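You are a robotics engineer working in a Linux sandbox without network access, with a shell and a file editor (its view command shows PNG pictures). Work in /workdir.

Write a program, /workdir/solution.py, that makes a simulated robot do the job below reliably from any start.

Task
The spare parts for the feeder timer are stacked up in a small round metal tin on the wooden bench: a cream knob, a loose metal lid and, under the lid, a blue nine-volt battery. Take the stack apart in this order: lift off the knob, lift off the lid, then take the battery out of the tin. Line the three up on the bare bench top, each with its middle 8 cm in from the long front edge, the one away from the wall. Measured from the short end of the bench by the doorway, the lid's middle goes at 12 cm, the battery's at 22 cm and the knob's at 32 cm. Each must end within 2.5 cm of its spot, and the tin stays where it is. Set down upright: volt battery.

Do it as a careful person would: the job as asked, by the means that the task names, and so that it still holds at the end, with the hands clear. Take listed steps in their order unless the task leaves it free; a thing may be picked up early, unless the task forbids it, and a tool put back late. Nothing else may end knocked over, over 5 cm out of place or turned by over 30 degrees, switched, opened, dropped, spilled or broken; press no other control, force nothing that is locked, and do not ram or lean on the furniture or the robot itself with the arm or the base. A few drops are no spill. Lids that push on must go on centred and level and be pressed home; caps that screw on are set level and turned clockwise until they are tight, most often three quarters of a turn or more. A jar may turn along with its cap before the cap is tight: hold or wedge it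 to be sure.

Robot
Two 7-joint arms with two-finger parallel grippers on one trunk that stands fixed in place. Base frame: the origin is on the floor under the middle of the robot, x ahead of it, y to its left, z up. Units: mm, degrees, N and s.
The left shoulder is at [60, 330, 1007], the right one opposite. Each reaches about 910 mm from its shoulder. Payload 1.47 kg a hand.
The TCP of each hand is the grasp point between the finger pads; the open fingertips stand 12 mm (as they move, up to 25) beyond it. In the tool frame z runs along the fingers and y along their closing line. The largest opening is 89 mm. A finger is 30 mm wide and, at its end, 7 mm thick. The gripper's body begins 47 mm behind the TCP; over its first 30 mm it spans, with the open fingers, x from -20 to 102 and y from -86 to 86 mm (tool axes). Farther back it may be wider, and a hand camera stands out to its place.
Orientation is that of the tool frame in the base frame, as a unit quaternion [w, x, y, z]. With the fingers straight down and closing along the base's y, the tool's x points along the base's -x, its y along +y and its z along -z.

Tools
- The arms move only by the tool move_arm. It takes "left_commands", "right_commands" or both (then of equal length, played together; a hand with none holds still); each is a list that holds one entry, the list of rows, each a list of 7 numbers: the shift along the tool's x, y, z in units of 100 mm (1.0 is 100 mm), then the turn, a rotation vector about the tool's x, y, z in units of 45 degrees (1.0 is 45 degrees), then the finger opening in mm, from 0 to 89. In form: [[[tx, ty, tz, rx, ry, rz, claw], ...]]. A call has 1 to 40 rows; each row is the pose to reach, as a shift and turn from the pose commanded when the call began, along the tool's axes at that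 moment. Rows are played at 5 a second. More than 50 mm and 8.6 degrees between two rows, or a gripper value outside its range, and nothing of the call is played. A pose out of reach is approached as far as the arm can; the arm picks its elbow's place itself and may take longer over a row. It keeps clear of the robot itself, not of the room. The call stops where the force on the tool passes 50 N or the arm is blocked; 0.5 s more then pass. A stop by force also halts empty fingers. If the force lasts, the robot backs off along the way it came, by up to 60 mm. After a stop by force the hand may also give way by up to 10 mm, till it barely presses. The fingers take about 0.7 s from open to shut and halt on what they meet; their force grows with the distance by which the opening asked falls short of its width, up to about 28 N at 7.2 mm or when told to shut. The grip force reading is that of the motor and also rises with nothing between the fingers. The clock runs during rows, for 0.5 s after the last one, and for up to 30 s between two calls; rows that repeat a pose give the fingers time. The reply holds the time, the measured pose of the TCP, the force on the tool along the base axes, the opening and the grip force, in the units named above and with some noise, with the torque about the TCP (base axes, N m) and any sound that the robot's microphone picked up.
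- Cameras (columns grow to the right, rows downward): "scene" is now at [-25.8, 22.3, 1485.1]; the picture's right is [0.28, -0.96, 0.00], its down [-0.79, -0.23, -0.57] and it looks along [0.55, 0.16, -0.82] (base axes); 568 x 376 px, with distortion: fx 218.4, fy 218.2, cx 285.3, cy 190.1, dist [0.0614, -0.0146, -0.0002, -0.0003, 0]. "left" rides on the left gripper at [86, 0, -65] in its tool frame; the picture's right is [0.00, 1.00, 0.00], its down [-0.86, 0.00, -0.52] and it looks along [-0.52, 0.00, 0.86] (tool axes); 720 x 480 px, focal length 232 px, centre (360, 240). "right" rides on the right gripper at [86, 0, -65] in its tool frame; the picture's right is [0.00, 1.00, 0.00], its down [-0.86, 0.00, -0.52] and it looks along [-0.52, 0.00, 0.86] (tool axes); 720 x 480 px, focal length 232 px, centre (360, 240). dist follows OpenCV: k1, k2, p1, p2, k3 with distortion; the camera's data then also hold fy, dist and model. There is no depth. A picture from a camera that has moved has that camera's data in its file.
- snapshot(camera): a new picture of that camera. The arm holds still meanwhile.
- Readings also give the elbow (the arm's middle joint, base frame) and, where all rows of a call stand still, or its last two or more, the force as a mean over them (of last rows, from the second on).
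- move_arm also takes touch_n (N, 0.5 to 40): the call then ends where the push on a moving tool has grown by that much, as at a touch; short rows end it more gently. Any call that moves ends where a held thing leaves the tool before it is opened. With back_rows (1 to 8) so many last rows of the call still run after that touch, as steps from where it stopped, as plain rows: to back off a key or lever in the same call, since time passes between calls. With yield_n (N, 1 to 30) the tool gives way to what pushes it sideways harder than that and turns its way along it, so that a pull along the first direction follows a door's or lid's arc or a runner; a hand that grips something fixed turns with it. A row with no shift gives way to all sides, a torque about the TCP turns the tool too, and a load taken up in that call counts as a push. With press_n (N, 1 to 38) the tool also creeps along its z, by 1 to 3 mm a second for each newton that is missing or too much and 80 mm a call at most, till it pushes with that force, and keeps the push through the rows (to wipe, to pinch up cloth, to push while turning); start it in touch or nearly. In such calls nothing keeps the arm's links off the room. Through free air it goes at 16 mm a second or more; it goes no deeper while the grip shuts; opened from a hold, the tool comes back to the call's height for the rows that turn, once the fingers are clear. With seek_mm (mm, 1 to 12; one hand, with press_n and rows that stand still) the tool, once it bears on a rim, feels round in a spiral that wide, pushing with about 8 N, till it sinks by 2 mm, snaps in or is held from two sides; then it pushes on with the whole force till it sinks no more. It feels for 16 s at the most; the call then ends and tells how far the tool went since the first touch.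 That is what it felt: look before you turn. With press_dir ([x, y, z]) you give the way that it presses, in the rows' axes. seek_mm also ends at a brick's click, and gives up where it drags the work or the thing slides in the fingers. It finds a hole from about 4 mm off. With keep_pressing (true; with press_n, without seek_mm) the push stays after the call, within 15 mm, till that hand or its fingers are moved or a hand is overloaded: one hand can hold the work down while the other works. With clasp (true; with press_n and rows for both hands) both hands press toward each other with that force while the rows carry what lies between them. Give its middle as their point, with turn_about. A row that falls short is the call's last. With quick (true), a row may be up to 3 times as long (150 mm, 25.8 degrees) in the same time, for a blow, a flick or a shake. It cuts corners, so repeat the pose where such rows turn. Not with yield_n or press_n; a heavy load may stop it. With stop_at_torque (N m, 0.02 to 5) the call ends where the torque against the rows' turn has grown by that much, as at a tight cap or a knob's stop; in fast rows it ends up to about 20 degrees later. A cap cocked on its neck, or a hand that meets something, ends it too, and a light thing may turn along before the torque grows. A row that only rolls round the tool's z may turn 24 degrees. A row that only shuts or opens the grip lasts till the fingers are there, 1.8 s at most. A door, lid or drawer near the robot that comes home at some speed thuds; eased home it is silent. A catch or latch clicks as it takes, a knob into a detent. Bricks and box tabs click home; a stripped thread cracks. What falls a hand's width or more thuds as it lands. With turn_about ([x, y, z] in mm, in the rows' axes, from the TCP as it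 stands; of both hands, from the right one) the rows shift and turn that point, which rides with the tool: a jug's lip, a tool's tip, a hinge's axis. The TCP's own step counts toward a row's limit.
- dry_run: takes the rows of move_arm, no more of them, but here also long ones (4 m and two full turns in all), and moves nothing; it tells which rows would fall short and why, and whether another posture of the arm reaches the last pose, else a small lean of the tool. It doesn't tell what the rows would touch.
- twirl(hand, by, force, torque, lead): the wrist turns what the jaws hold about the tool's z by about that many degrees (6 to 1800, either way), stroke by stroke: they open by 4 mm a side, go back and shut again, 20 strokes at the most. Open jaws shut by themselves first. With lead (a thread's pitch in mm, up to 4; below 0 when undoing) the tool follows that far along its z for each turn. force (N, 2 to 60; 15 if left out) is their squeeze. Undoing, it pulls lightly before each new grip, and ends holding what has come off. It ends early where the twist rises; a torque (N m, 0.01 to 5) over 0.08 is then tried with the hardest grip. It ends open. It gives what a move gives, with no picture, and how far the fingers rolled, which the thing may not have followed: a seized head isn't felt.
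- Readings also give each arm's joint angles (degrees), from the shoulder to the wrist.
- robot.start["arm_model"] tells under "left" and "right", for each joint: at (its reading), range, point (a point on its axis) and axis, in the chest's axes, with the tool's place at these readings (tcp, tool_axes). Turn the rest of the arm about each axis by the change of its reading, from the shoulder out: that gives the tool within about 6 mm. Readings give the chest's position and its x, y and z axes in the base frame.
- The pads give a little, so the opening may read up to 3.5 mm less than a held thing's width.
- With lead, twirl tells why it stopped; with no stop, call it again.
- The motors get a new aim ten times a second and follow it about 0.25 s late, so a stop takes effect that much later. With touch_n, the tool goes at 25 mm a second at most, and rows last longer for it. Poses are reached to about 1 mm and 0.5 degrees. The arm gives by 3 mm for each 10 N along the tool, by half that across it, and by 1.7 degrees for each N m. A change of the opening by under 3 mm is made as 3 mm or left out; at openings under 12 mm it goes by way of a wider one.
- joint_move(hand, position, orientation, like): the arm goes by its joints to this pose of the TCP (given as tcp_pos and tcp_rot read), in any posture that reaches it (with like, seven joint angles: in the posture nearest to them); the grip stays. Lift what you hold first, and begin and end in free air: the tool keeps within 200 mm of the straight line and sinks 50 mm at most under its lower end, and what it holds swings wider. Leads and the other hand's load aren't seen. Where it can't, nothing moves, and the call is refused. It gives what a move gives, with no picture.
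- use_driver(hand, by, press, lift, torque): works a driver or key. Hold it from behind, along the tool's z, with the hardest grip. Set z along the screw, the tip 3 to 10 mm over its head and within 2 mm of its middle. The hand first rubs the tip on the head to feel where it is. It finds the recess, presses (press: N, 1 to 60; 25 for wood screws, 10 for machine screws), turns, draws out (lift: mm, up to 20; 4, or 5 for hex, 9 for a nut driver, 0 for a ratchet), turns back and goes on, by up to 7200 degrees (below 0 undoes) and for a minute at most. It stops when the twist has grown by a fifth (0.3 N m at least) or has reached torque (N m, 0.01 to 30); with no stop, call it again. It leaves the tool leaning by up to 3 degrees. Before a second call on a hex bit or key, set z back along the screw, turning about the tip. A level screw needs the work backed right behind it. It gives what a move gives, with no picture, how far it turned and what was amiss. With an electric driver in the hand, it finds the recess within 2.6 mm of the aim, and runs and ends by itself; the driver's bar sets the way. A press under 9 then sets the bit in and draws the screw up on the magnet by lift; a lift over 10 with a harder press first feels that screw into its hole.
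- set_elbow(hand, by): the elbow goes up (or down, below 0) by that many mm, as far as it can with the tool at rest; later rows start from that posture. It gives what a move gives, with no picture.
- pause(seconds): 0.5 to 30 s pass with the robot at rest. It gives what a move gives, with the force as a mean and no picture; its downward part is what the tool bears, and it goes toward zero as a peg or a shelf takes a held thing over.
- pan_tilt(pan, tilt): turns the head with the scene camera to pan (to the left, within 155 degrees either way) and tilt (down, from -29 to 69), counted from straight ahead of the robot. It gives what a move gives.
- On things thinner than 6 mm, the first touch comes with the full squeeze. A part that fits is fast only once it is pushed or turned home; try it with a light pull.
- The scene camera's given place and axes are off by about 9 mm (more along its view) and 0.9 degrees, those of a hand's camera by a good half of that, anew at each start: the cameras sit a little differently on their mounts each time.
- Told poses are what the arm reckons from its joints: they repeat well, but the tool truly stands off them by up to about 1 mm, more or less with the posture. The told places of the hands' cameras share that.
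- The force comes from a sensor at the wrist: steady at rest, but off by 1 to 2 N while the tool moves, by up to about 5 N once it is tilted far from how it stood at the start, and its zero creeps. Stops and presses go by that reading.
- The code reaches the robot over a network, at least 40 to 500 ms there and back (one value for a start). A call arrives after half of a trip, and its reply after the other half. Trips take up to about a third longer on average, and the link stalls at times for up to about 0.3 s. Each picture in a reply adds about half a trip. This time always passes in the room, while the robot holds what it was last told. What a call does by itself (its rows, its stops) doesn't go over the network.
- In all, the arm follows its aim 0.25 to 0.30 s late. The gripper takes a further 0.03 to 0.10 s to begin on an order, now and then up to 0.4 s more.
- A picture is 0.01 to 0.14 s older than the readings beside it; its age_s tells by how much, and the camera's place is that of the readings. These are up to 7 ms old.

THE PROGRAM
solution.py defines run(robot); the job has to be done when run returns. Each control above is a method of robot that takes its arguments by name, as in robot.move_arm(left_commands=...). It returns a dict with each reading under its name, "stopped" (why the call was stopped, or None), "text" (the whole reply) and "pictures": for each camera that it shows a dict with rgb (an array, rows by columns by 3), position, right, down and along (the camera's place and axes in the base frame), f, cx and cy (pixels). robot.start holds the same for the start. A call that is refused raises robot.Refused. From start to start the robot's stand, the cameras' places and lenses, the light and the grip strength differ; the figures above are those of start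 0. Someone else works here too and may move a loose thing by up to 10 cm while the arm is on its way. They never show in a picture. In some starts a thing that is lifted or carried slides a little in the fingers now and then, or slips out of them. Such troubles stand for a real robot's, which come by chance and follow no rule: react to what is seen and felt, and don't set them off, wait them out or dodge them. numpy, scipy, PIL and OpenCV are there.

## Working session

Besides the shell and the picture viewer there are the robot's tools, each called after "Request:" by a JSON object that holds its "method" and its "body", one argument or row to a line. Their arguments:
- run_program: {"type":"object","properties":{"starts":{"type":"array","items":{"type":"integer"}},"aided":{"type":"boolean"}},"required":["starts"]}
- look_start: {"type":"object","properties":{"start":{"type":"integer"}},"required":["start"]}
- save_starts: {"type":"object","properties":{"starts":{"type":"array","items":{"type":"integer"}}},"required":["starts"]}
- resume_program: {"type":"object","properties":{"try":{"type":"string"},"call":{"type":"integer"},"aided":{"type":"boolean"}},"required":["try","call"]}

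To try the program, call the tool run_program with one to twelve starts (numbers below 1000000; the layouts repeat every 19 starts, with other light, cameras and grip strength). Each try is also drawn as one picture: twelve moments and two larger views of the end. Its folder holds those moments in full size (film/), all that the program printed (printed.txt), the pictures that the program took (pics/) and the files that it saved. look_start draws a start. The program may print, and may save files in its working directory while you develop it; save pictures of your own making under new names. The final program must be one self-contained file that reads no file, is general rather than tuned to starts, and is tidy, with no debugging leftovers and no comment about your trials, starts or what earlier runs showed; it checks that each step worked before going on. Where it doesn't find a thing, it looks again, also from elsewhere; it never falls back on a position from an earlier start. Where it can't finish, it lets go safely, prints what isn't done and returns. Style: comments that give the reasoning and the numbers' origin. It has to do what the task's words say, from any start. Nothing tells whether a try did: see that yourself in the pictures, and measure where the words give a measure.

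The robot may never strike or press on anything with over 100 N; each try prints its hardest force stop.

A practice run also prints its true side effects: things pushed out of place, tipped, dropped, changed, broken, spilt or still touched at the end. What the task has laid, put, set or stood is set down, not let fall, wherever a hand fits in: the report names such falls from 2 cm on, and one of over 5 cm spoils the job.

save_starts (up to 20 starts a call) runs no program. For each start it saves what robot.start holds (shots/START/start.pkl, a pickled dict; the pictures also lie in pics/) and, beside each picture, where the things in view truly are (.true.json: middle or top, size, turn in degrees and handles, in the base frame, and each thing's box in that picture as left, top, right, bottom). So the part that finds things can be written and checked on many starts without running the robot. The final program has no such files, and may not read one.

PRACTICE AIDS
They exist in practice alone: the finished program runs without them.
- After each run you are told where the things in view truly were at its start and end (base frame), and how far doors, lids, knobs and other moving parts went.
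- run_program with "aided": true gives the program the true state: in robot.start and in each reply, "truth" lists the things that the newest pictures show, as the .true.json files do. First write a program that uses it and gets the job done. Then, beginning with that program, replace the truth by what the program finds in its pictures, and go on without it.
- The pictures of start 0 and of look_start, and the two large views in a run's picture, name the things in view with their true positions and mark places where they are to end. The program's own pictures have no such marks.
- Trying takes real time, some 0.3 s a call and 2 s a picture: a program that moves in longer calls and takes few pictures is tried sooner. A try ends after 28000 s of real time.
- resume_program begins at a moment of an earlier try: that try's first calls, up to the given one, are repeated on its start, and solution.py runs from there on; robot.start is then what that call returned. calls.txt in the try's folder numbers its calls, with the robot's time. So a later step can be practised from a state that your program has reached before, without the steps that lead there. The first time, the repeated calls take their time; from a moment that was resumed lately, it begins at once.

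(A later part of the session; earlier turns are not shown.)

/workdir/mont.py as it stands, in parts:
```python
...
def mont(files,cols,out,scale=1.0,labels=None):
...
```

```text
truly, at the start (base frame, mm): cream guitar knob middle [658.0, 21.0, 939.0], turned 45.0 degrees; archery bench top [1146.0, 339.0, 880.0], turned 45.0 degrees; split shot tin lid middle [658.0, 21.0, 925.0], turned 45.0 degrees; blue nine volt battery middle [658.0, 21.0, 906.0], turned 45.0 degrees; split shot tin middle [658.0, 21.0, 895.0], turned 45.0 degrees; grain scale tare button middle [535.0, -120.0, 902.0], slid to -0.0 (shut 0.0, open 3.0); grain scale power button middle [587.0, -68.0, 902.0], slid to -0.0 (shut 0.0, open 3.0); grain scale middle [594.0, -127.0, 889.0], turned -135.0 degrees; feeder run time dial middle [694.0, -192.0, 915.0], turned to 0.0 degrees (shut 0.0, open 180.0); feeder spinner plate middle [771.0, -219.0, 997.0], turned to 0.0 degrees (shut 0.0, open 360.0); game feeder timer test button middle [749.0, -141.0, 910.0], slid to -0.0 (shut 0.0, open 3.0)
truly, at the end (base frame, mm): cream guitar knob middle [662.0, 181.0, 889.0], turned -55.0 degrees; split shot tin lid middle [555.0, 26.0, 886.0], turned 114.0 degrees; blue nine volt battery middle [606.0, 103.0, 893.0], turned -54.0 degrees; split shot tin middle [658.0, 21.0, 895.0], turned 45.0 degrees; red memory card middle [749.0, 175.0, 881.0], turned -125.0 degrees; grain scale power button middle [587.0, -68.0, 902.0], slid to -0.0 (shut 0.0, open 3.0); card viewer erase button middle [824.0, 88.0, 908.0], slid to -0.0 (shut 0.0, open 3.0); blue memory card middle [801.0, 213.0, 881.0], turned -145.0 degrees; grain scale tare button middle [535.0, -120.0, 902.0], slid to -0.0 (shut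 0.0, open 3.0); grain scale middle [594.0, -127.0, 889.0], turned -135.0 degrees; card viewer next button middle [856.0, 120.0, 908.0], slid to -0.0 (shut 0.0, open 3.0); card viewer middle [877.0, 99.0, 898.0], turned -135.0 degrees; card viewer power button middle [887.0, 152.0, 908.0], slid to -0.0 (shut 0.0, open 3.0); game feeder timer test button middle [749.0, -141.0, 910.0], slid to -0.0 (shut 0.0, open 3.0); feeder run time dial middle [694.0, -192.0, 915.0], turned to 0.0 degrees (shut 0.0, open 180.0); feeder spinner plate middle [771.0, -219.0, 997.0], turned to 0.0 degrees (shut 0.0, open 360.0)
truly, parts that move: grain scale tare button slides from 0 (shut) to 3 (open) mm: -0 at the start, -0 to -0 on the way, -0 at the end; grain scale power button slides from 0 (shut) to 3 (open) mm: -0 at the start, -0 to -0 on the way, -0 at the end; feeder run time dial turns from 0 (shut) to 180 (open) degrees: 0 at the start, 0 to 0 on the way, 0 at the end; feeder spinner plate turns from 0 (shut) to 360 (open) degrees: 0 at the start, 0 to 0 on the way, 0 at the end; game feeder timer test button slides from 0 (shut) to 3 (open) mm: -0 at the start, -0 to -0 on the way, -0 at the end; fan light switch turns from 0 (shut) to 50 (open) degrees: -0 at the start, -0 to -0 on the way, -0 at the end; card viewer erase button slides from 0 (shut) to 3 (open) mm: -0 at the start, -0 to -0 on the way, -0 at the end; card viewer next button slides from 0 (shut) to 3 (open) mm: -0 at the start, -0 to -0 on the way, -0 at the end
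[('knob', [662.0, 181.0, 889.0], 111), ('lid', [555.0, 26.0, 886.0], 0), ('bat', [606.0, 103.0, 893.0], 90), ('tin', [658.0, 21.0, 895.0], 0)]

start 24: the program ran to its end; ended at 86 s after 67 calls; force stops 0; side effects: guitar parts cabinet item tipped; guitar parts cabinet item was dropped, not set down; picture: runs/005_start24/film.png
truly, at the start (base frame, mm): cream guitar knob middle [552.0, -14.0, 939.0], turned 45.0 degrees; archery bench top [1040.0, 304.0, 880.0], turned 45.0 degrees; split shot tin lid middle [552.0, -14.0, 925.0], turned 45.0 degrees; split shot tin middle [552.0, -14.0, 895.0], turned 45.0 degrees; grain scale tare button middle [428.0, -156.0, 902.0], slid to -0.0 (shut 0.0, open 3.0); grain scale power button middle [481.0, -103.0, 902.0], slid to -0.0 (shut 0.0, open 3.0); grain scale middle [488.0, -163.0, 889.0], turned -135.0 degrees; feeder run time dial middle [588.0, -228.0, 915.0], turned to 0.0 degrees (shut 0.0, open 180.0); feeder spinner plate middle [665.0, -255.0, 997.0], turned to 0.0 degrees (shut 0.0, open 360.0); game feeder timer test button middle [643.0, -176.0, 910.0], slid to -0.0 (shut 0.0, open 3.0); game feeder timer middle [665.0, -255.0, 930.0], turned -135.0 degrees; red memory card middle [642.0, 139.0, 881.0], turned -125.0 degrees
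truly, at the end (base frame, mm): cream guitar knob middle [543.0, 64.0, 889.0], turned 64.0 degrees; split shot tin lid middle [450.0, -14.0, 886.0], turned 83.0 degrees; blue nine volt battery middle [543.0, -27.0, 906.0], turned 52.0 degrees; split shot tin middle [548.0, -18.0, 895.0], turned 44.0 degrees; grain scale power button middle [481.0, -103.0, 902.0], slid to -0.0 (shut 0.0, open 3.0); grain scale middle [488.0, -163.0, 889.0], turned -135.0 degrees; game feeder timer test button middle [643.0, -176.0, 910.0], slid to -0.0 (shut 0.0, open 3.0); grain scale tare button middle [428.0, -156.0, 902.0], slid to -0.0 (shut 0.0, open 3.0); card viewer erase button middle [718.0, 53.0, 908.0], slid to -0.0 (shut 0.0, open 3.0); red memory card middle [642.0, 139.0, 881.0], turned -125.0 degrees; feeder run time dial middle [588.0, -228.0, 915.0], turned to 0.0 degrees (shut 0.0, open 180.0); card viewer next button middle [750.0, 85.0, 908.0], slid to -0.0 (shut 0.0, open 3.0); feeder spinner plate middle [665.0, -255.0, 997.0], turned to 0.0 degrees (shut 0.0, open 360.0); card viewer middle [771.0, 63.0, 898.0], turned -135.0 degrees; game feeder timer middle [665.0, -255.0, 930.0], turned -135.0 degrees; blue memory card middle [695.0, 178.0, 881.0], turned -145.0 degrees
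truly, parts that move: grain scale tare button slides from 0 (shut) to 3 (open) mm: -0 at the start, -0 to -0 on the way, -0 at the end; grain scale power button slides from 0 (shut) to 3 (open) mm: -0 at the start, -0 to -0 on the way, -0 at the end; feeder run time dial turns from 0 (shut) to 180 (open) degrees: 0 at the start, 0 to 0 on the way, 0 at the end; feeder spinner plate turns from 0 (shut) to 360 (open) degrees: 0 at the start, 0 to 0 on the way, 0 at the end; game feeder timer test button slides from 0 (shut) to 3 (open) mm: -0 at the start, -0 to -0 on the way, -0 at the end; card viewer erase button slides from 0 (shut) to 3 (open) mm: -0 at the start, -0 to -0 on the way, -0 at the end; card viewer next button slides from 0 (shut) to 3 (open) mm: -0 at the start, -0 to -0 on the way, -0 at the end; card viewer power button slides from 0 (shut) to 3 (open) mm: -0 at the start, -0 to -0 on the way, -0 at the end
[('knob', [543.0, 64.0, 889.0], 111), ('lid', [450.0, -14.0, 886.0], 0), ('bat', [543.0, -27.0, 906.0], 0), ('tin', [548.0, -18.0, 895.0], 0)]

start 25: the program ran to its end; ended at 107 s after 67 calls; force stops 0; side effects: guitar parts cabinet item was dropped, not set down; line tin lid was dropped, not set down; picture: runs/005_start25/film.png
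truly, at the start (base frame, mm): cream guitar knob middle [587.0, 21.0, 939.0], turned 45.0 degrees; archery bench top [1075.0, 339.0, 880.0], turned 45.0 degrees; split shot tin lid middle [587.0, 21.0, 925.0], turned 45.0 degrees; split shot tin middle [587.0, 21.0, 895.0], turned 45.0 degrees; grain scale tare button middle [464.0, -120.0, 902.0], slid to -0.0 (shut 0.0, open 3.0); grain scale power button middle [516.0, -68.0, 902.0], slid to -0.0 (shut 0.0, open 3.0); grain scale middle [523.0, -127.0, 889.0], turned -135.0 degrees; feeder run time dial middle [623.0, -192.0, 915.0], turned to 0.0 degrees (shut 0.0, open 180.0); feeder spinner plate middle [700.0, -219.0, 997.0], turned to 0.0 degrees (shut 0.0, open 360.0); game feeder timer test button middle [678.0, -141.0, 910.0], slid to -0.0 (shut 0.0, open 3.0); game feeder timer middle [700.0, -219.0, 930.0], turned -135.0 degrees; pink trail tape roll middle [799.0, -191.0, 1312.0], turned -133.0 degrees
truly, at the end (base frame, mm): cream guitar knob middle [482.0, 145.0, 887.0], turned 104.0 degrees; split shot tin lid middle [489.0, 22.0, 886.0], turned 39.0 degrees; blue nine volt battery middle [603.0, 6.0, 906.0], turned 136.0 degrees; split shot tin middle [594.0, 13.0, 895.0], turned 48.0 degrees; grain scale power button middle [516.0, -68.0, 902.0], slid to -0.0 (shut 0.0, open 3.0); game feeder timer test button middle [678.0, -141.0, 910.0], slid to -0.0 (shut 0.0, open 3.0); card viewer erase button middle [753.0, 88.0, 908.0], slid to -0.0 (shut 0.0, open 3.0); grain scale middle [523.0, -127.0, 889.0], turned -135.0 degrees; red memory card middle [678.0, 175.0, 881.0], turned -125.0 degrees; grain scale tare button middle [464.0, -120.0, 902.0], slid to -0.0 (shut 0.0, open 3.0);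 feeder run time dial middle [623.0, -192.0, 915.0], turned to 0.0 degrees (shut 0.0, open 180.0); card viewer next button middle [785.0, 120.0, 908.0], slid to -0.0 (shut 0.0, open 3.0); card viewer middle [806.0, 99.0, 898.0], turned -135.0 degrees; feeder spinner plate middle [700.0, -219.0, 997.0], turned to 0.0 degrees (shut 0.0, open 360.0); game feeder timer middle [700.0, -219.0, 930.0], turned -135.0 degrees; blue memory card middle [730.0, 213.0, 881.0], turned -145.0 degrees
truly, parts that move: grain scale tare button slides from 0 (shut) to 3 (open) mm: -0 at the start, -0 to -0 on the way, -0 at the end; grain scale power button slides from 0 (shut) to 3 (open) mm: -0 at the start, -0 to -0 on the way, -0 at the end; feeder run time dial turns from 0 (shut) to 180 (open) degrees: 0 at the start, 0 to 0 on the way, 0 at the end; feeder spinner plate turns from 0 (shut) to 360 (open) degrees: 0 at the start, 0 to 0 on the way, 0 at the end; game feeder timer test button slides from 0 (shut) to 3 (open) mm: -0 at the start, -0 to -0 on the way, -0 at the end; fan light switch turns from 0 (shut) to 50 (open) degrees: -0 at the start, -0 to -0 on the way, -0 at the end; fan wall switch turns from 0 (shut) to 50 (open) degrees: 50 at the start, 50 to 50 on the way, 50 at the end; card viewer erase button slides from 0 (shut) to 3 (open) mm: -0 at the start, -0 to -0 on the way, -0 at the end
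[('knob', [482.0, 145.0, 887.0], 0), ('lid', [489.0, 22.0, 886.0], 0), ('bat', [603.0, 6.0, 906.0], 0), ('tin', [594.0, 13.0, 895.0], 0)]
```

```bash
cd /workdir && ls && cat aided1.py
```

```text
aided1.py
cal_test.py
collect.py
fing_test.py
mont.py
pics
runs
shots
solution.py
start0
summ.py
v
import numpy as np, pickle
F=open('trace.txt','w')
def tr(*a): print(*a,file=F,flush=True)
from scipy.spatial.transform import Rotation as Ro

def down(yaw, pitch=0):
    return (Ro.from_euler('z',yaw,degrees=True)*Ro.from_euler('y',180,degrees=True)*Ro.from_euler('y',pitch,degrees=True))
def tip(w): return np.interp(w,[0,17,22,36,50,66,78,89],[25,25.1,25,24.4,22.9,19.6,16.2,12.3])
class Arm:
    def __init__(s,robot,hand):
        s.r=robot;s.h=hand;s.last=robot.start;s.grip=89; s.sync()
    def sync(s): s.cp=s.p; s.cR=s.R
    @property
    def p(s): return np.array(s.last[s.h+'_tcp_pos'],float)
    @property
    def R(s): return Ro.from_quat(s.last[s.h+'_tcp_rot'],scalar_first=True)
    @property
    def w(s): return s.last[s.h+'_width']
    def go(s,p=None,R=None,grip=None,step=40,hold=0,**kw):
        p=s.cp if p is None else np.array(p,float); R=s.cR if R is None else R
        if grip is not None: s.grip=grip
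        d=s.cR.inv().apply(p-s.cp); w=(s.cR.inv()*R).as_rotvec(degrees=True)
        n=int(max(1,np.ceil(np.linalg.norm(d)/step),np.ceil(np.linalg.norm(w)/8)))
        rows=[[*(d*k/n/100),*(w*k/n/45),s.grip] for k in list(range(1,n+1))+[n]*hold]
        s.last=l=s.r.move_arm(**{s.h+'_commands':[[list(map(float,r)) for r in rows]]},**kw)
        s.cp,s.cR=p,R
        if l['stopped'] and 'as was asked' not in l['stopped']: print(l['t'],l['stopped'])
        if l['stopped'] or 'out of reach' in l['text']: s.sync()
        extra=[x for x in l['text'].split('\n') if not x.startswith(('left_','right_','chest','head','t:','left joints','right joints'))]
        tr('go',p.round(1),'err',(s.p-p).round(1),'ang',round(np.degrees((s.R.inv()*R).magnitude()),2),'w',l[s.h+'_width'],l[s.h+'_grasp_force'],'F',l[s.h+'_wrist_force'],'t',l['t'],extra)
        return l

N={'knob':'cream guitar knob','lid':'split shot tin lid','bat':'blue nine volt battery','tin':'split shot tin'}
def run(robot):
    L=Arm(robot,'left')
    T={t['name']:t for t in robot.start['truth']}
    b=T['archery bench']; a=np.radians(b['yaw']); u=np.array([np.cos(a),np.sin(a),0]); v=np.array([u[1],-u[0],0])
    c=np.array(b['top'])-u*(b['size'][0]/2+20)-v*(b['size'][1]/2+20)
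    Z=np.array([0,0,1.])
    log=[]
    def snap(tag):
        r=robot.snapshot(camera='left'); log.append((tag,r,L.last))
        T.update({t['name']:t for t in r['truth']})
        s={t['name']:t for t in r['truth']}
        tr('SNAP',tag,[(k,s[n]['centre'],s[n]['yaw'],s[n]['tilt']) for k,n in N.items() if n in s])
    R=down(45)
    RA=Arm(robot,'right'); RA.go([280,-380,1170]); L.last=RA.last
    L.go([380,150,1150],down(0)); snap('s0')
    L.go(c+u*150+v*100+Z*200,down(0)); snap('s1')
    L.go(c+u*150+v*100+Z*150,down(100)); snap('s2')
    L.go(c+u*130+v*120+Z*220,R); snap('survey')
    for key,U,wid,opening,above in (('knob',320,20,45,2),('lid',120,66,89,1),('bat',220,17,45,29)):
        for attempt in range(3):
            t=T[N[key]]; p=np.array(t['centre'])
            L.go([p[0],p[1],995],R,grip=opening); snap(key+' over')
            t=T[N[key]]
            if np.linalg.norm(np.array(t['centre'])-p)>3:
                print('MOVED'); continue
            p[2]=t['foot_top_z'][0]+above+tip(wid)
            L.go(p,step=12,hold=1); snap(key+' at')
            t=T[N[key]]
            if np.linalg.norm(np.array(t['centre'])[:2]-p[:2])>3:
                print('MOVED2'); L.go([p[0],p[1],995]); continue
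            L.go(grip=wid+8,hold=1)
            L.go(grip=0,hold=2)
            L.go(p+Z*{'knob':12,'lid':18,'bat':34}[key],step=10); snap(key+' lifted')
            g=c+u*U+v*80
            L.go([g[0],g[1],L.cp[2]],step=25)
            if L.w<5:
                print('LOST'); snap('lost'); L.go(L.cp+Z*40,grip=89); snap('lost2'); break
            snap(key+' carried')
            L.go(g+Z*(above+tip(wid)+8),step=20)
            L.go(g+Z*(tip(wid)-2),step=2,touch_n=2)
            L.go(grip=opening,hold=2)
            L.go([g[0],g[1],995],step=25)
            break
    L.go(c+u*130+v*100+Z*220,R,grip=89); snap('end')
    pickle.dump(log,open('log.pkl','wb'))
```

```bash
cd /workdir && cat collect.py && cat fing_test.py && cat cal_test.py && cat mont.py
```

```text
import numpy as np, pickle
F=open('trace.txt','w')
def tr(*a): print(*a,file=F,flush=True)
from scipy.spatial.transform import Rotation as Ro

def down(yaw, pitch=0):
    return (Ro.from_euler('z',yaw,degrees=True)*Ro.from_euler('y',180,degrees=True)*Ro.from_euler('y',pitch,degrees=True))
def tip(w): return np.interp(w,[0,17,22,36,50,66,78,89],[25,25.1,25,24.4,22.9,19.6,16.2,12.3])
class Arm:
    def __init__(s,robot,hand):
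        s.r=robot;s.h=hand;s.last=robot.start;s.grip=89; s.sync()
    def sync(s): s.cp=s.p; s.cR=s.R
    @property
    def p(s): return np.array(s.last[s.h+'_tcp_pos'],float)
    @property
    def R(s): return Ro.from_quat(s.last[s.h+'_tcp_rot'],scalar_first=True)
    @property
    def w(s): return s.last[s.h+'_width']
    def go(s,p=None,R=None,grip=None,step=40,hold=0,**kw):
        p=s.cp if p is None else np.array(p,float); R=s.cR if R is None else R
        if grip is not None: s.grip=grip
        d=s.cR.inv().apply(p-s.cp); w=(s.cR.inv()*R).as_rotvec(degrees=True)
        n=int(max(1,np.ceil(np.linalg.norm(d)/step),np.ceil(np.linalg.norm(w)/8)))
        rows=[[*(d*k/n/100),*(w*k/n/45),s.grip] for k in list(range(1,n+1))+[n]*hold]
        s.last=l=s.r.move_arm(**{s.h+'_commands':[[list(map(float,r)) for r in rows]]},**kw)
        s.cp,s.cR=p,R
        if l['stopped'] and 'as was asked' not in l['stopped']: print(l['t'],l['stopped'])
        if l['stopped'] or 'out of reach' in l['text']: s.sync()
        extra=[x for x in l['text'].split('\n') if not x.startswith(('left_','right_','chest','head','t:','left joints','right joints'))]
        tr('go',p.round(1),'err',(s.p-p).round(1),'ang',round(np.degrees((s.R.inv()*R).magnitude()),2),'w',l[s.h+'_width'],l[s.h+'_grasp_force'],'F',l[s.h+'_wrist_force'],'t',l['t'],extra)
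        return l

N={'knob':'cream guitar knob','lid':'split shot tin lid','bat':'blue nine volt battery','tin':'split shot tin'}
def run(robot):
    L=Arm(robot,'left')
    T={t['name']:t for t in robot.start['truth']}
    b=T['archery bench']; a=np.radians(b['yaw']); u=np.array([np.cos(a),np.sin(a),0]); v=np.array([u[1],-u[0],0])
    c=np.array(b['top'])-u*(b['size'][0]/2+20)-v*(b['size'][1]/2+20)
    Z=np.array([0,0,1.])
    log=[]
    def snap(tag):
        r=robot.snapshot(camera='left'); log.append((tag,r,L.last))
        T.update({t['name']:t for t in r['truth']})
        s={t['name']:t for t in r['truth']}
        tr('SNAP',tag,[(k,s[n]['centre'],s[n]['yaw'],s[n]['tilt']) for k,n in N.items() if n in s])

    rng=np.random.default_rng(int(robot.start['left_tcp_pos'][2]*10))
    RA=Arm(robot,'right'); RA.go([280,-380,1170]); L.last=RA.last
    L.go([400,190,1150],down(0),grip=89); snap('f0')
    L.go([400,0,1150],down(0),grip=45); snap('f1')
    def cam(p,yaw,d,h,tag):
        a=np.radians(yaw); q=np.array([p[0],p[1],880+h])+(86-d)*np.array([np.cos(a),np.sin(a),0])
        L.go(q,down(yaw),grip=89); snap(tag)
    def overview(tag):
        L.go(np.r_[L.cp[:2],max(L.cp[2],990)])
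        cam(c+u*90+v*110,45,0,200,tag+'0'); cam(c+u*250+v*50,0,0,200,tag+'1'); cam(c+u*250+v*230,135,0,200,tag+'2')
    def close(key,tag):
        p=T[N[key]]['centre']
        cam(p,135,45,105,tag+'0'); cam(p,75,45,105,tag+'1'); cam(p,15,80,105,tag+'2')
    overview('o'); close('knob','stack')
    R=down(45)
    for key,wid,opening,above in (('knob',20,30,1),('lid',66,89,1),('bat',17,30,29)):
        t=T[N[key]]; p=np.array(t['centre'])
        L.go([p[0],p[1],995],R,grip=opening)
        if key!='knob': snap(key+' over'); t=T[N[key]]
        if t['tilt']>5 or np.linalg.norm(np.array(t['centre'])-p)>3: continue
        p[2]=t['foot_top_z'][0]+above+tip(wid)
        L.go(p,step=12,hold=1); L.go(grip=0,hold=3)
        a=rng.uniform(0,6.3); d=np.array([np.cos(a),np.sin(a),0])
        if key=='knob':
            L.go(p+Z*10); L.go(p+Z*10+u*rng.uniform(0,70)-v*rng.uniform(60,90),down(rng.uniform(0,150),rng.uniform(-30,30)))
        elif key=='lid':
            L.go(p+Z*18); L.go(p+Z*18+(-u*.7-v*.7)*rng.choice([35,50,100,100,100]),down(rng.uniform(20,120),rng.uniform(-10,10)))
        else:
            if rng.random()<.6: L.go(p+Z*20); L.go(p+Z*20,down(rng.uniform(0,150),rng.uniform(-28,28)))
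            else: L.go(p+Z*34); L.go(p+Z*34-v*rng.uniform(20,70),down(rng.uniform(0,150),rng.uniform(-25,25)))
        if key=='bat': snap('held')
        L.go(grip=min(89,wid+20),hold=3); L.go(np.r_[L.cp[:2],995])
    overview('e')
    for key in('knob','lid','bat'): close(key,key)
    print([(k,T[n]['centre'],T[n]['tilt']) for k,n in N.items()])
    pickle.dump(log,open('log.pkl','wb'))
import pickle,numpy as np,cv2,time,sys
from scipy.spatial.transform import Rotation as Ro
from scipy.optimize import least_squares
from scipy.sparse import lil_matrix
def tip(w): return np.interp(w,[0,17,22,36,50,66,78,89],[25,25.1,25,24.4,22.9,19.6,16.2,12.3])
ca,sa=np.cos(np.radians(31.1)),np.sin(np.radians(31.1))
R0=np.array([[0,1,0],[-ca,0,-sa],[-sa,0,ca]]).T; P0=np.array([87.1,-1.2,-65.4])
def proj(X,m):
    R=R0@Ro.from_rotvec(m[3:],degrees=True).as_matrix();q=(X-P0-m[:3])@R
    return q[...,:2]/q[...,2:]*232+[359.5,239.5]
def fingers(w,g):
    a,t,dz,b,dp,dh,dz2=g;T=tip(w)+(dz if w>60 else dz2);h=w/2+dh;P=[];Q=[]
    for s in(-1,1):
        for A,B,n,out in(((a,h+t,T-17),(a,h+t,T-2),10,(0,1,0)),((a,h+3.3,T),(a,h+t-1,T),4,(0,0,1)),((9,h,T-dp),(-9,h,T-dp),10,(0,-1,0)),((-b,h,T-7),(-b,h,T-27),10,(0,-1,0))):
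            p=np.linspace(A,B,n)*[1,s,1];P.append(p);Q.append(np.tile(np.r_[(np.array(B)-A)*[1,s,1]/np.linalg.norm(np.array(B)-A),np.array(out)*[1,s,1]],(n,1)))
    return np.vstack(P),np.vstack(Q)
def find(img,px,n,reach):
    r=np.arange(-reach,reach+.01,.125);M=(px[:,None]+n[:,None]*r[None,:,None]).astype(np.float32)
    f=lambda M:cv2.remap(img,M[...,0],M[...,1],cv2.INTER_LINEAR)
    nn=n[:,None].astype(np.float32);g=f(M+nn*.75)-f(M-nn*.75);g=cv2.GaussianBlur(g,(0,0),3,sigmaY=.01)
    return px+n*r[g.argmax(1)][:,None]
def normals(P,Q,m):
    p=proj(P,m);t=proj(P+Q[:,:3]*.1,m)-p;n=np.c_[t[:,1],-t[:,0]];n/=np.linalg.norm(n,axis=1)[:,None]
    return p,n*np.sign(np.sum((proj(P+Q[:,3:]*.1,m)-p)*n,1))[:,None]
D=[]
a=np.radians(np.arange(0,360,8));U=np.stack([np.cos(a),np.sin(a),0*a],-1);Tn=np.stack([-np.sin(a),np.cos(a),0*a],-1)
for s in range(2,14):
    log=pickle.load(open(f'runs/004_start{s}/log.pkl','rb'))
    T={t['name']:t for t in log[3][1]['truth']};k=np.array(T['split shot tin']['centre'])
    k=np.r_[657.6-35.355*round((657.6-k[0])/35.355),21.2-35.355*round((21.2-k[1])/35.355),931.8]
    F=[];L=[]
    for t,r,l in log:
        p=r['pictures']['left'];im=p['rgb'].astype(np.float32)
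        if t in('lid over','knob over','bat over','lid at'):F.append((im.mean(2),l['left_width']))
        if t in('s1','s2','survey','knob over','lid over','lid at'):
            Rc=Ro.from_matrix(np.array([p['right'],p['down'],p['along']]).T).as_matrix();Rt=Rc@R0.T;pt=p['position']-Rt@P0
            b=cv2.GaussianBlur(im,(0,0),.7)
            L.append((-(b[...,2]-b[...,0]*.75),Rt,pt,k,t))
    D.append((F,L))
def circ(Rt,pt,k,r): return (k+U*r-pt)@Rt,np.c_[Tn@Rt,U@Rt]
g=np.array([15,7,0,14,.5,0,0.]);M=np.zeros((len(D),6));rl=33
for i,(F,L) in enumerate(D):
    best=-1e9
    G=np.stack(np.meshgrid(*[np.arange(-10,10.1,1)]*3),-1).reshape(-1,3);sc=0
    for im,w in F[:2]:
        P,Q=fingers(w,g);p,n=normals(P,Q,M[i]);px=proj(P[None]-G[:,None],M[i]);b=cv2.GaussianBlur(np.log(im+10),(0,0),1.5)
        f=lambda M:cv2.remap(b,M[...,0].astype(np.float32),M[...,1].astype(np.float32),cv2.INTER_LINEAR)
        sc=sc+(f(px+2*n)-f(px-2*n)).mean(1)
    M[i,:3]=G[sc.argmax()]
def observe(i,reach,m):
    F,L=D[i];O=[];OL=[]
    for im,w in F:
        p,n=normals(*fingers(w,g),m);O.append((w,find(im,p,n,reach),n))
    for im,Rt,pt,k,t in L:
        p,n=normals(*circ(Rt,pt,k,rl),m);OL.append((Rt,pt,k,find(im,p,n,reach+2),n))
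    return O,OL
rf=lambda O,m,g:np.concatenate([np.sum((proj(fingers(w,g)[0],m)-q)*n,1) for w,q,n in O])
rlid=lambda OL,m,r,d=0:np.concatenate([np.sum((proj(circ(Rt,pt,k+d,r)[0],m)-q)*n,1) for Rt,pt,k,q,n in OL])
for reach in(4,3,2):
    Ob=[observe(i,reach,M[i]) for i in range(len(D))]
    def res(x):
        out=[]
        for i,(O,OL) in enumerate(Ob):
            m=x[8+6*i:14+6*i];out+=[rf(O,m,x[:7]),rlid(OL,m,x[7])*.3,m[3:]*1.0]
        return np.concatenate(out)
    x=np.r_[g,rl,M.ravel()];n=len(res(x))//len(D);S=lil_matrix((n*len(D),len(x)));S[:,:8]=1
    for i in range(len(D)):S[n*i:n*i+n,8+6*i:14+6*i]=1
    x=least_squares(res,x,loss='soft_l1',f_scale=.2,jac_sparsity=S,max_nfev=25,x_scale='jac').x;g,rl,M=x[:7],x[7],x[8:].reshape(-1,6)
    print(g.round(2),round(rl,2))
print('mean',M.mean(0).round(2),M.std(0).round(2))
for i,(O,OL) in enumerate(Ob):
    m=least_squares(lambda m:np.r_[rf(O[:2],m,g),m[3:]*1.0],M[i]*[1,1,1,0,0,0],loss='cauchy',f_scale=.3).x
    e=[least_squares(lambda d:rlid([o],m,rl,d),np.zeros(3),loss='cauchy',f_scale=.4).x.round(1) for o in OL]
    print(i+2,m.round(1),(m-M[i])[3:].round(2),round(np.median(abs(rf(O,m,g))),2),e[2],*e[3:])
import pickle,numpy as np,cv2,time,sys
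from scipy.spatial.transform import Rotation as Ro
from scipy.optimize import least_squares
class View:
    def __init__(s,p):
        s.rgb=p['rgb'];s.p0=np.array(p['position'],float);s.R0=Ro.from_matrix(np.array([p['right'],p['down'],p['along']]).T).as_matrix();s.f=p['f'];s.c=np.array([p['cx'],p['cy']])
        s.set(np.zeros(6))
    def set(s,m):
        s.p=s.p0+s.R0@m[:3];s.R=s.R0@Ro.from_rotvec(m[3:],degrees=True).as_matrix()
    def proj(s,X):
        q=(X-s.p)@s.R;return q[...,:2]/np.maximum(q[...,2:],1)*s.f+s.c
    def ray(s,px):
        d=np.concatenate([(px-s.c)/s.f,np.ones(px.shape[:-1]+(1,))],-1)@s.R.T;return d/np.linalg.norm(d,axis=-1,keepdims=True)
    def plan(s,X,img=None):
        m=s.proj(X).astype(np.float32);return cv2.remap(s.rgb if img is None else img,m[...,0],m[...,1],cv2.INTER_LINEAR),m
def grid(c,half,res,z):
    a=np.arange(-half,half,res);x,y=np.meshgrid(c[0]+a,c[1]-a);return np.stack([x,y,np.full_like(x,z)],-1)
def calibrate(V,c,z):
    X=grid(c,260,0.8,z);sift=cv2.SIFT_create(contrastThreshold=0.01);K=[]
    for v in V:
        im,m=v.plan(X);g=cv2.cvtColor(im,cv2.COLOR_RGB2GRAY)
        ok=((m[...,0]>6)&(m[...,0]<713)&(m[...,1]>6)&(m[...,1]<440)).astype(np.uint8)
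        k,d=sift.detectAndCompute(g,ok);pt=np.array([q.pt for q in k])
        W=np.stack([X[0,0,0]+pt[:,0]*0.8,X[0,0,1]-pt[:,1]*0.8,np.full(len(pt),z)],-1)
        K.append((W,v.proj(W),d))
    P=[]
    for i in range(len(V)):
        for j in range(i):
            for a,b in cv2.BFMatcher().knnMatch(K[i][2],K[j][2],k=2):
                if a.distance<0.75*b.distance and np.linalg.norm(K[i][0][a.queryIdx]-K[j][0][a.trainIdx])<40: P.append((i,j,*K[i][1][a.queryIdx],*K[j][1][a.trainIdx]))
    P=np.unique(np.array(P),axis=0);I,J=P[:,0].astype(int),P[:,1].astype(int)
    def geom(m):
        for v in V:v.set(m)
        A=np.zeros((len(P),3));B=A.copy()
        for k,v in enumerate(V):A[I==k]=v.ray(P[I==k,2:4]);B[J==k]=v.ray(P[J==k,4:6])
        O=np.array([v.p for v in V]);d=O[J]-O[I];n=np.cross(A,B);nn=np.linalg.norm(n,axis=1)
        ta=np.sum(np.cross(d,B)*n,1)/nn**2
        return np.sum(d*n,1)/nn,O[I]+A*ta[:,None],ta
    def res(m):
        return np.r_[geom(m)[0],m[:3]/3*.3,m[3:]/.4*.3]
    m=np.zeros(6)
    for sc in(3,1,.4): m=least_squares(res,m,loss='cauchy',f_scale=sc).x
    e,W,ta=geom(m)
    good=abs(e)<0.8
    zs=W[good,2];zz=np.arange(z-20,z+20,.1);sc=[np.exp(-((zs-q)/1.0)**2/2).sum() for q in zz]
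    zb=zz[np.argmax(sc)]
    return m,zb,len(P),good.sum(),np.median(abs(e)),max(sc)
if __name__=='__main__':
  for s in range(2,14):
    log=pickle.load(open(f'runs/004_start{s}/log.pkl','rb'))
    V={t:View(r['pictures']['left']) for t,r,l in log}
    T={t['name']:t for t in log[3][1]['truth']};k=np.array(T['cream guitar knob']['centre'])
    t=time.time()
    m,zb,n,g,e,sc=calibrate([V[t] for t in('s1','s2','survey')],k[:2],884)
    # lid circle check
    out=[]
    for tag in('lid over','lid at','survey'):
        v=V[tag];v.set(m);v.p=v.p+[0,0,880-zb]
        a=np.radians(np.arange(0,360,6));U=np.stack([np.cos(a),np.sin(a),0*a],-1);r=np.arange(27,39,.1)
        X=np.r_[k[:2],932]+U[:,None]*r[None,:,None]
        im,_=v.plan(X,v.rgb.astype(np.float32));ch=np.log((im[...,2]+8)/(im[...,0]+8))
        gr=-np.gradient(cv2.GaussianBlur(ch,(0,0),3,sigmaY=.1),axis=1);rr=r[gr.argmax(1)]
        q=least_squares(lambda p:p[2]+U[:,:2]@p[:2]-rr,[0,0,33],loss='cauchy',f_scale=.3).x
        out.append(q.round(1))
    print(s,m.round(2),round(zb,1),n,g,round(e,2),round(sc),*out,round(time.time()-t,1))
import sys,cv2,numpy as np
def mont(files,cols,out,scale=1.0,labels=None):
    ims=[cv2.imread(f) if isinstance(f,str) else f for f in files]
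    ims=[cv2.resize(i,None,fx=scale,fy=scale,interpolation=cv2.INTER_AREA if scale<1 else cv2.INTER_CUBIC) for i in ims]
    h=max(i.shape[0] for i in ims);w=max(i.shape[1] for i in ims)
    rows=(len(ims)+cols-1)//cols
    M=np.zeros((rows*h,cols*w,3),np.uint8)
    for k,i in enumerate(ims):
        r,c=divmod(k,cols);M[r*h:r*h+i.shape[0],c*w:c*w+i.shape[1]]=i
        if labels: cv2.putText(M,str(labels[k]),(c*w+4,r*h+18),0,0.6,(0,255,255),2)
    cv2.imwrite(out,M)
```

View /workdir/start0/pics/000_scene.png

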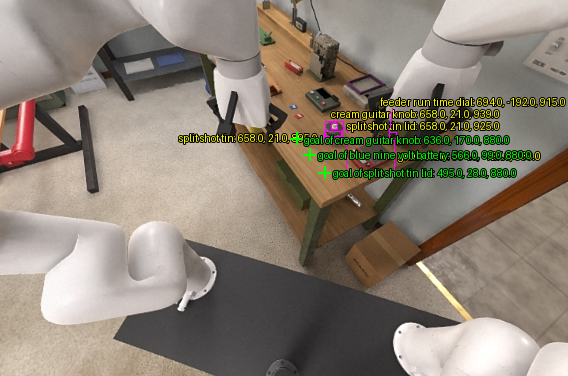

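```bash
cd /workdir && cat > /tmp/a.py <<'E'
import pickle,sys
sys.path.insert(0,'/workdir')
from mont import mont
log=pickle.load(open('runs/005_start17/log.pkl','rb'))
print([t for t,r,l in log])
D={t:r['pictures']['left']['rgb'][...,::-1].copy() for t,r,l in log}
k=['f0','f1','o0','o1','o2','stack0']
mont([D[t] for t in k],2,'v/a.png',1,k)
print(log[0][1]['truth'])
print({k:v for k,v in log[0][1]['pictures']['left'].items() if k!='rgb'})
E
python /tmp/a.py
```

```text
['f0', 'f1', 'o0', 'o1', 'o2', 'stack0', 'stack1', 'stack2', 'lid over', 'bat over', 'held', 'e0', 'e1', 'e2', 'knob0', 'knob1', 'knob2', 'lid0', 'lid1', 'lid2', 'bat0', 'bat1', 'bat2']
[{'name': 'cream guitar knob', 'centre': [587.0, 21.0, 939.0], 'size': [22.0, 22.0, 15.0], 'yaw': 45.0, 'tilt': 0, 'foot_top_z': [932.0, 947.0]}, {'name': 'archery bench', 'top': [1075.0, 339.0, 880.0], 'size': [1560.0, 600.0], 'yaw': 45.0}, {'name': 'split shot tin lid', 'centre': [587.0, 21.0, 925.0], 'size': [66.0, 66.0, 13.0], 'yaw': 45.0, 'tilt': 0, 'foot_top_z': [919.0, 932.0]}, {'name': 'blue nine volt battery', 'centre': [587.0, 21.0, 906.0], 'size': [26.0, 17.0, 45.0], 'yaw': 45.0, 'tilt': 0, 'foot_top_z': [884.0, 929.0]}, {'name': 'split shot tin', 'centre': [587.0, 21.0, 895.0], 'size': [60.0, 60.0, 30.0], 'yaw': 45.0, 'tilt': 0, 'foot_top_z': [880.0, 910.0]}, {'name': 'grain scale power button', 'centre': [516.0, -68.0, 902.0], 'handles': [[516.0, -68.0, 905.0]], 'moves': 'slides', 'axis': [0.0, 0.0, -1.0], 'now': -0.0, 'shut_open': [0.0, 3.0]}, {'name': 'red memory card', 'centre': [678.0, 175.0, 881.0], 'size': [24.0, 3.0, 32.0], 'yaw': -125.0, 'tilt': 90, 'foot_top_z': [880.0, 883.0]}, {'name': 'grain scale tare button', 'centre': [464.0, -120.0, 902.0], 'handles': [[464.0, -120.0, 905.0]], 'moves': 'slides',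 'axis': [0.0, 0.0, -1.0], 'now': -0.0, 'shut_open': [0.0, 3.0]}, {'name': 'blue memory card', 'centre': [730.0, 213.0, 881.0], 'size': [24.0, 3.0, 32.0], 'yaw': -145.0, 'tilt': 90, 'foot_top_z': [880.0, 883.0]}, {'name': 'grain scale', 'centre': [523.0, -127.0, 889.0], 'size': [100.0, 140.0, 19.0], 'yaw': -135.0, 'tilt': 0, 'foot_top_z': [880.0, 899.0]}, {'name': 'card viewer erase button', 'centre': [753.0, 88.0, 908.0], 'handles': [[753.0, 88.0, 911.0]], 'moves': 'slides', 'axis': [0.0, 0.0, -1.0], 'now': -0.0, 'shut_open': [0.0, 3.0]}]
{'position': array([ 312.3,  189.1, 1215. ]), 'right': array([ 9.e-04,  1.e+00, -5.e-04]), 'down': array([ 8.556e-01, -6.000e-04,  5.177e-01]), 'along': array([ 0.5177, -0.0009, -0.8556]), 'f': 232.0, 'cx': 360.0, 'cy': 240.0, 'age_s': 0.039}
```

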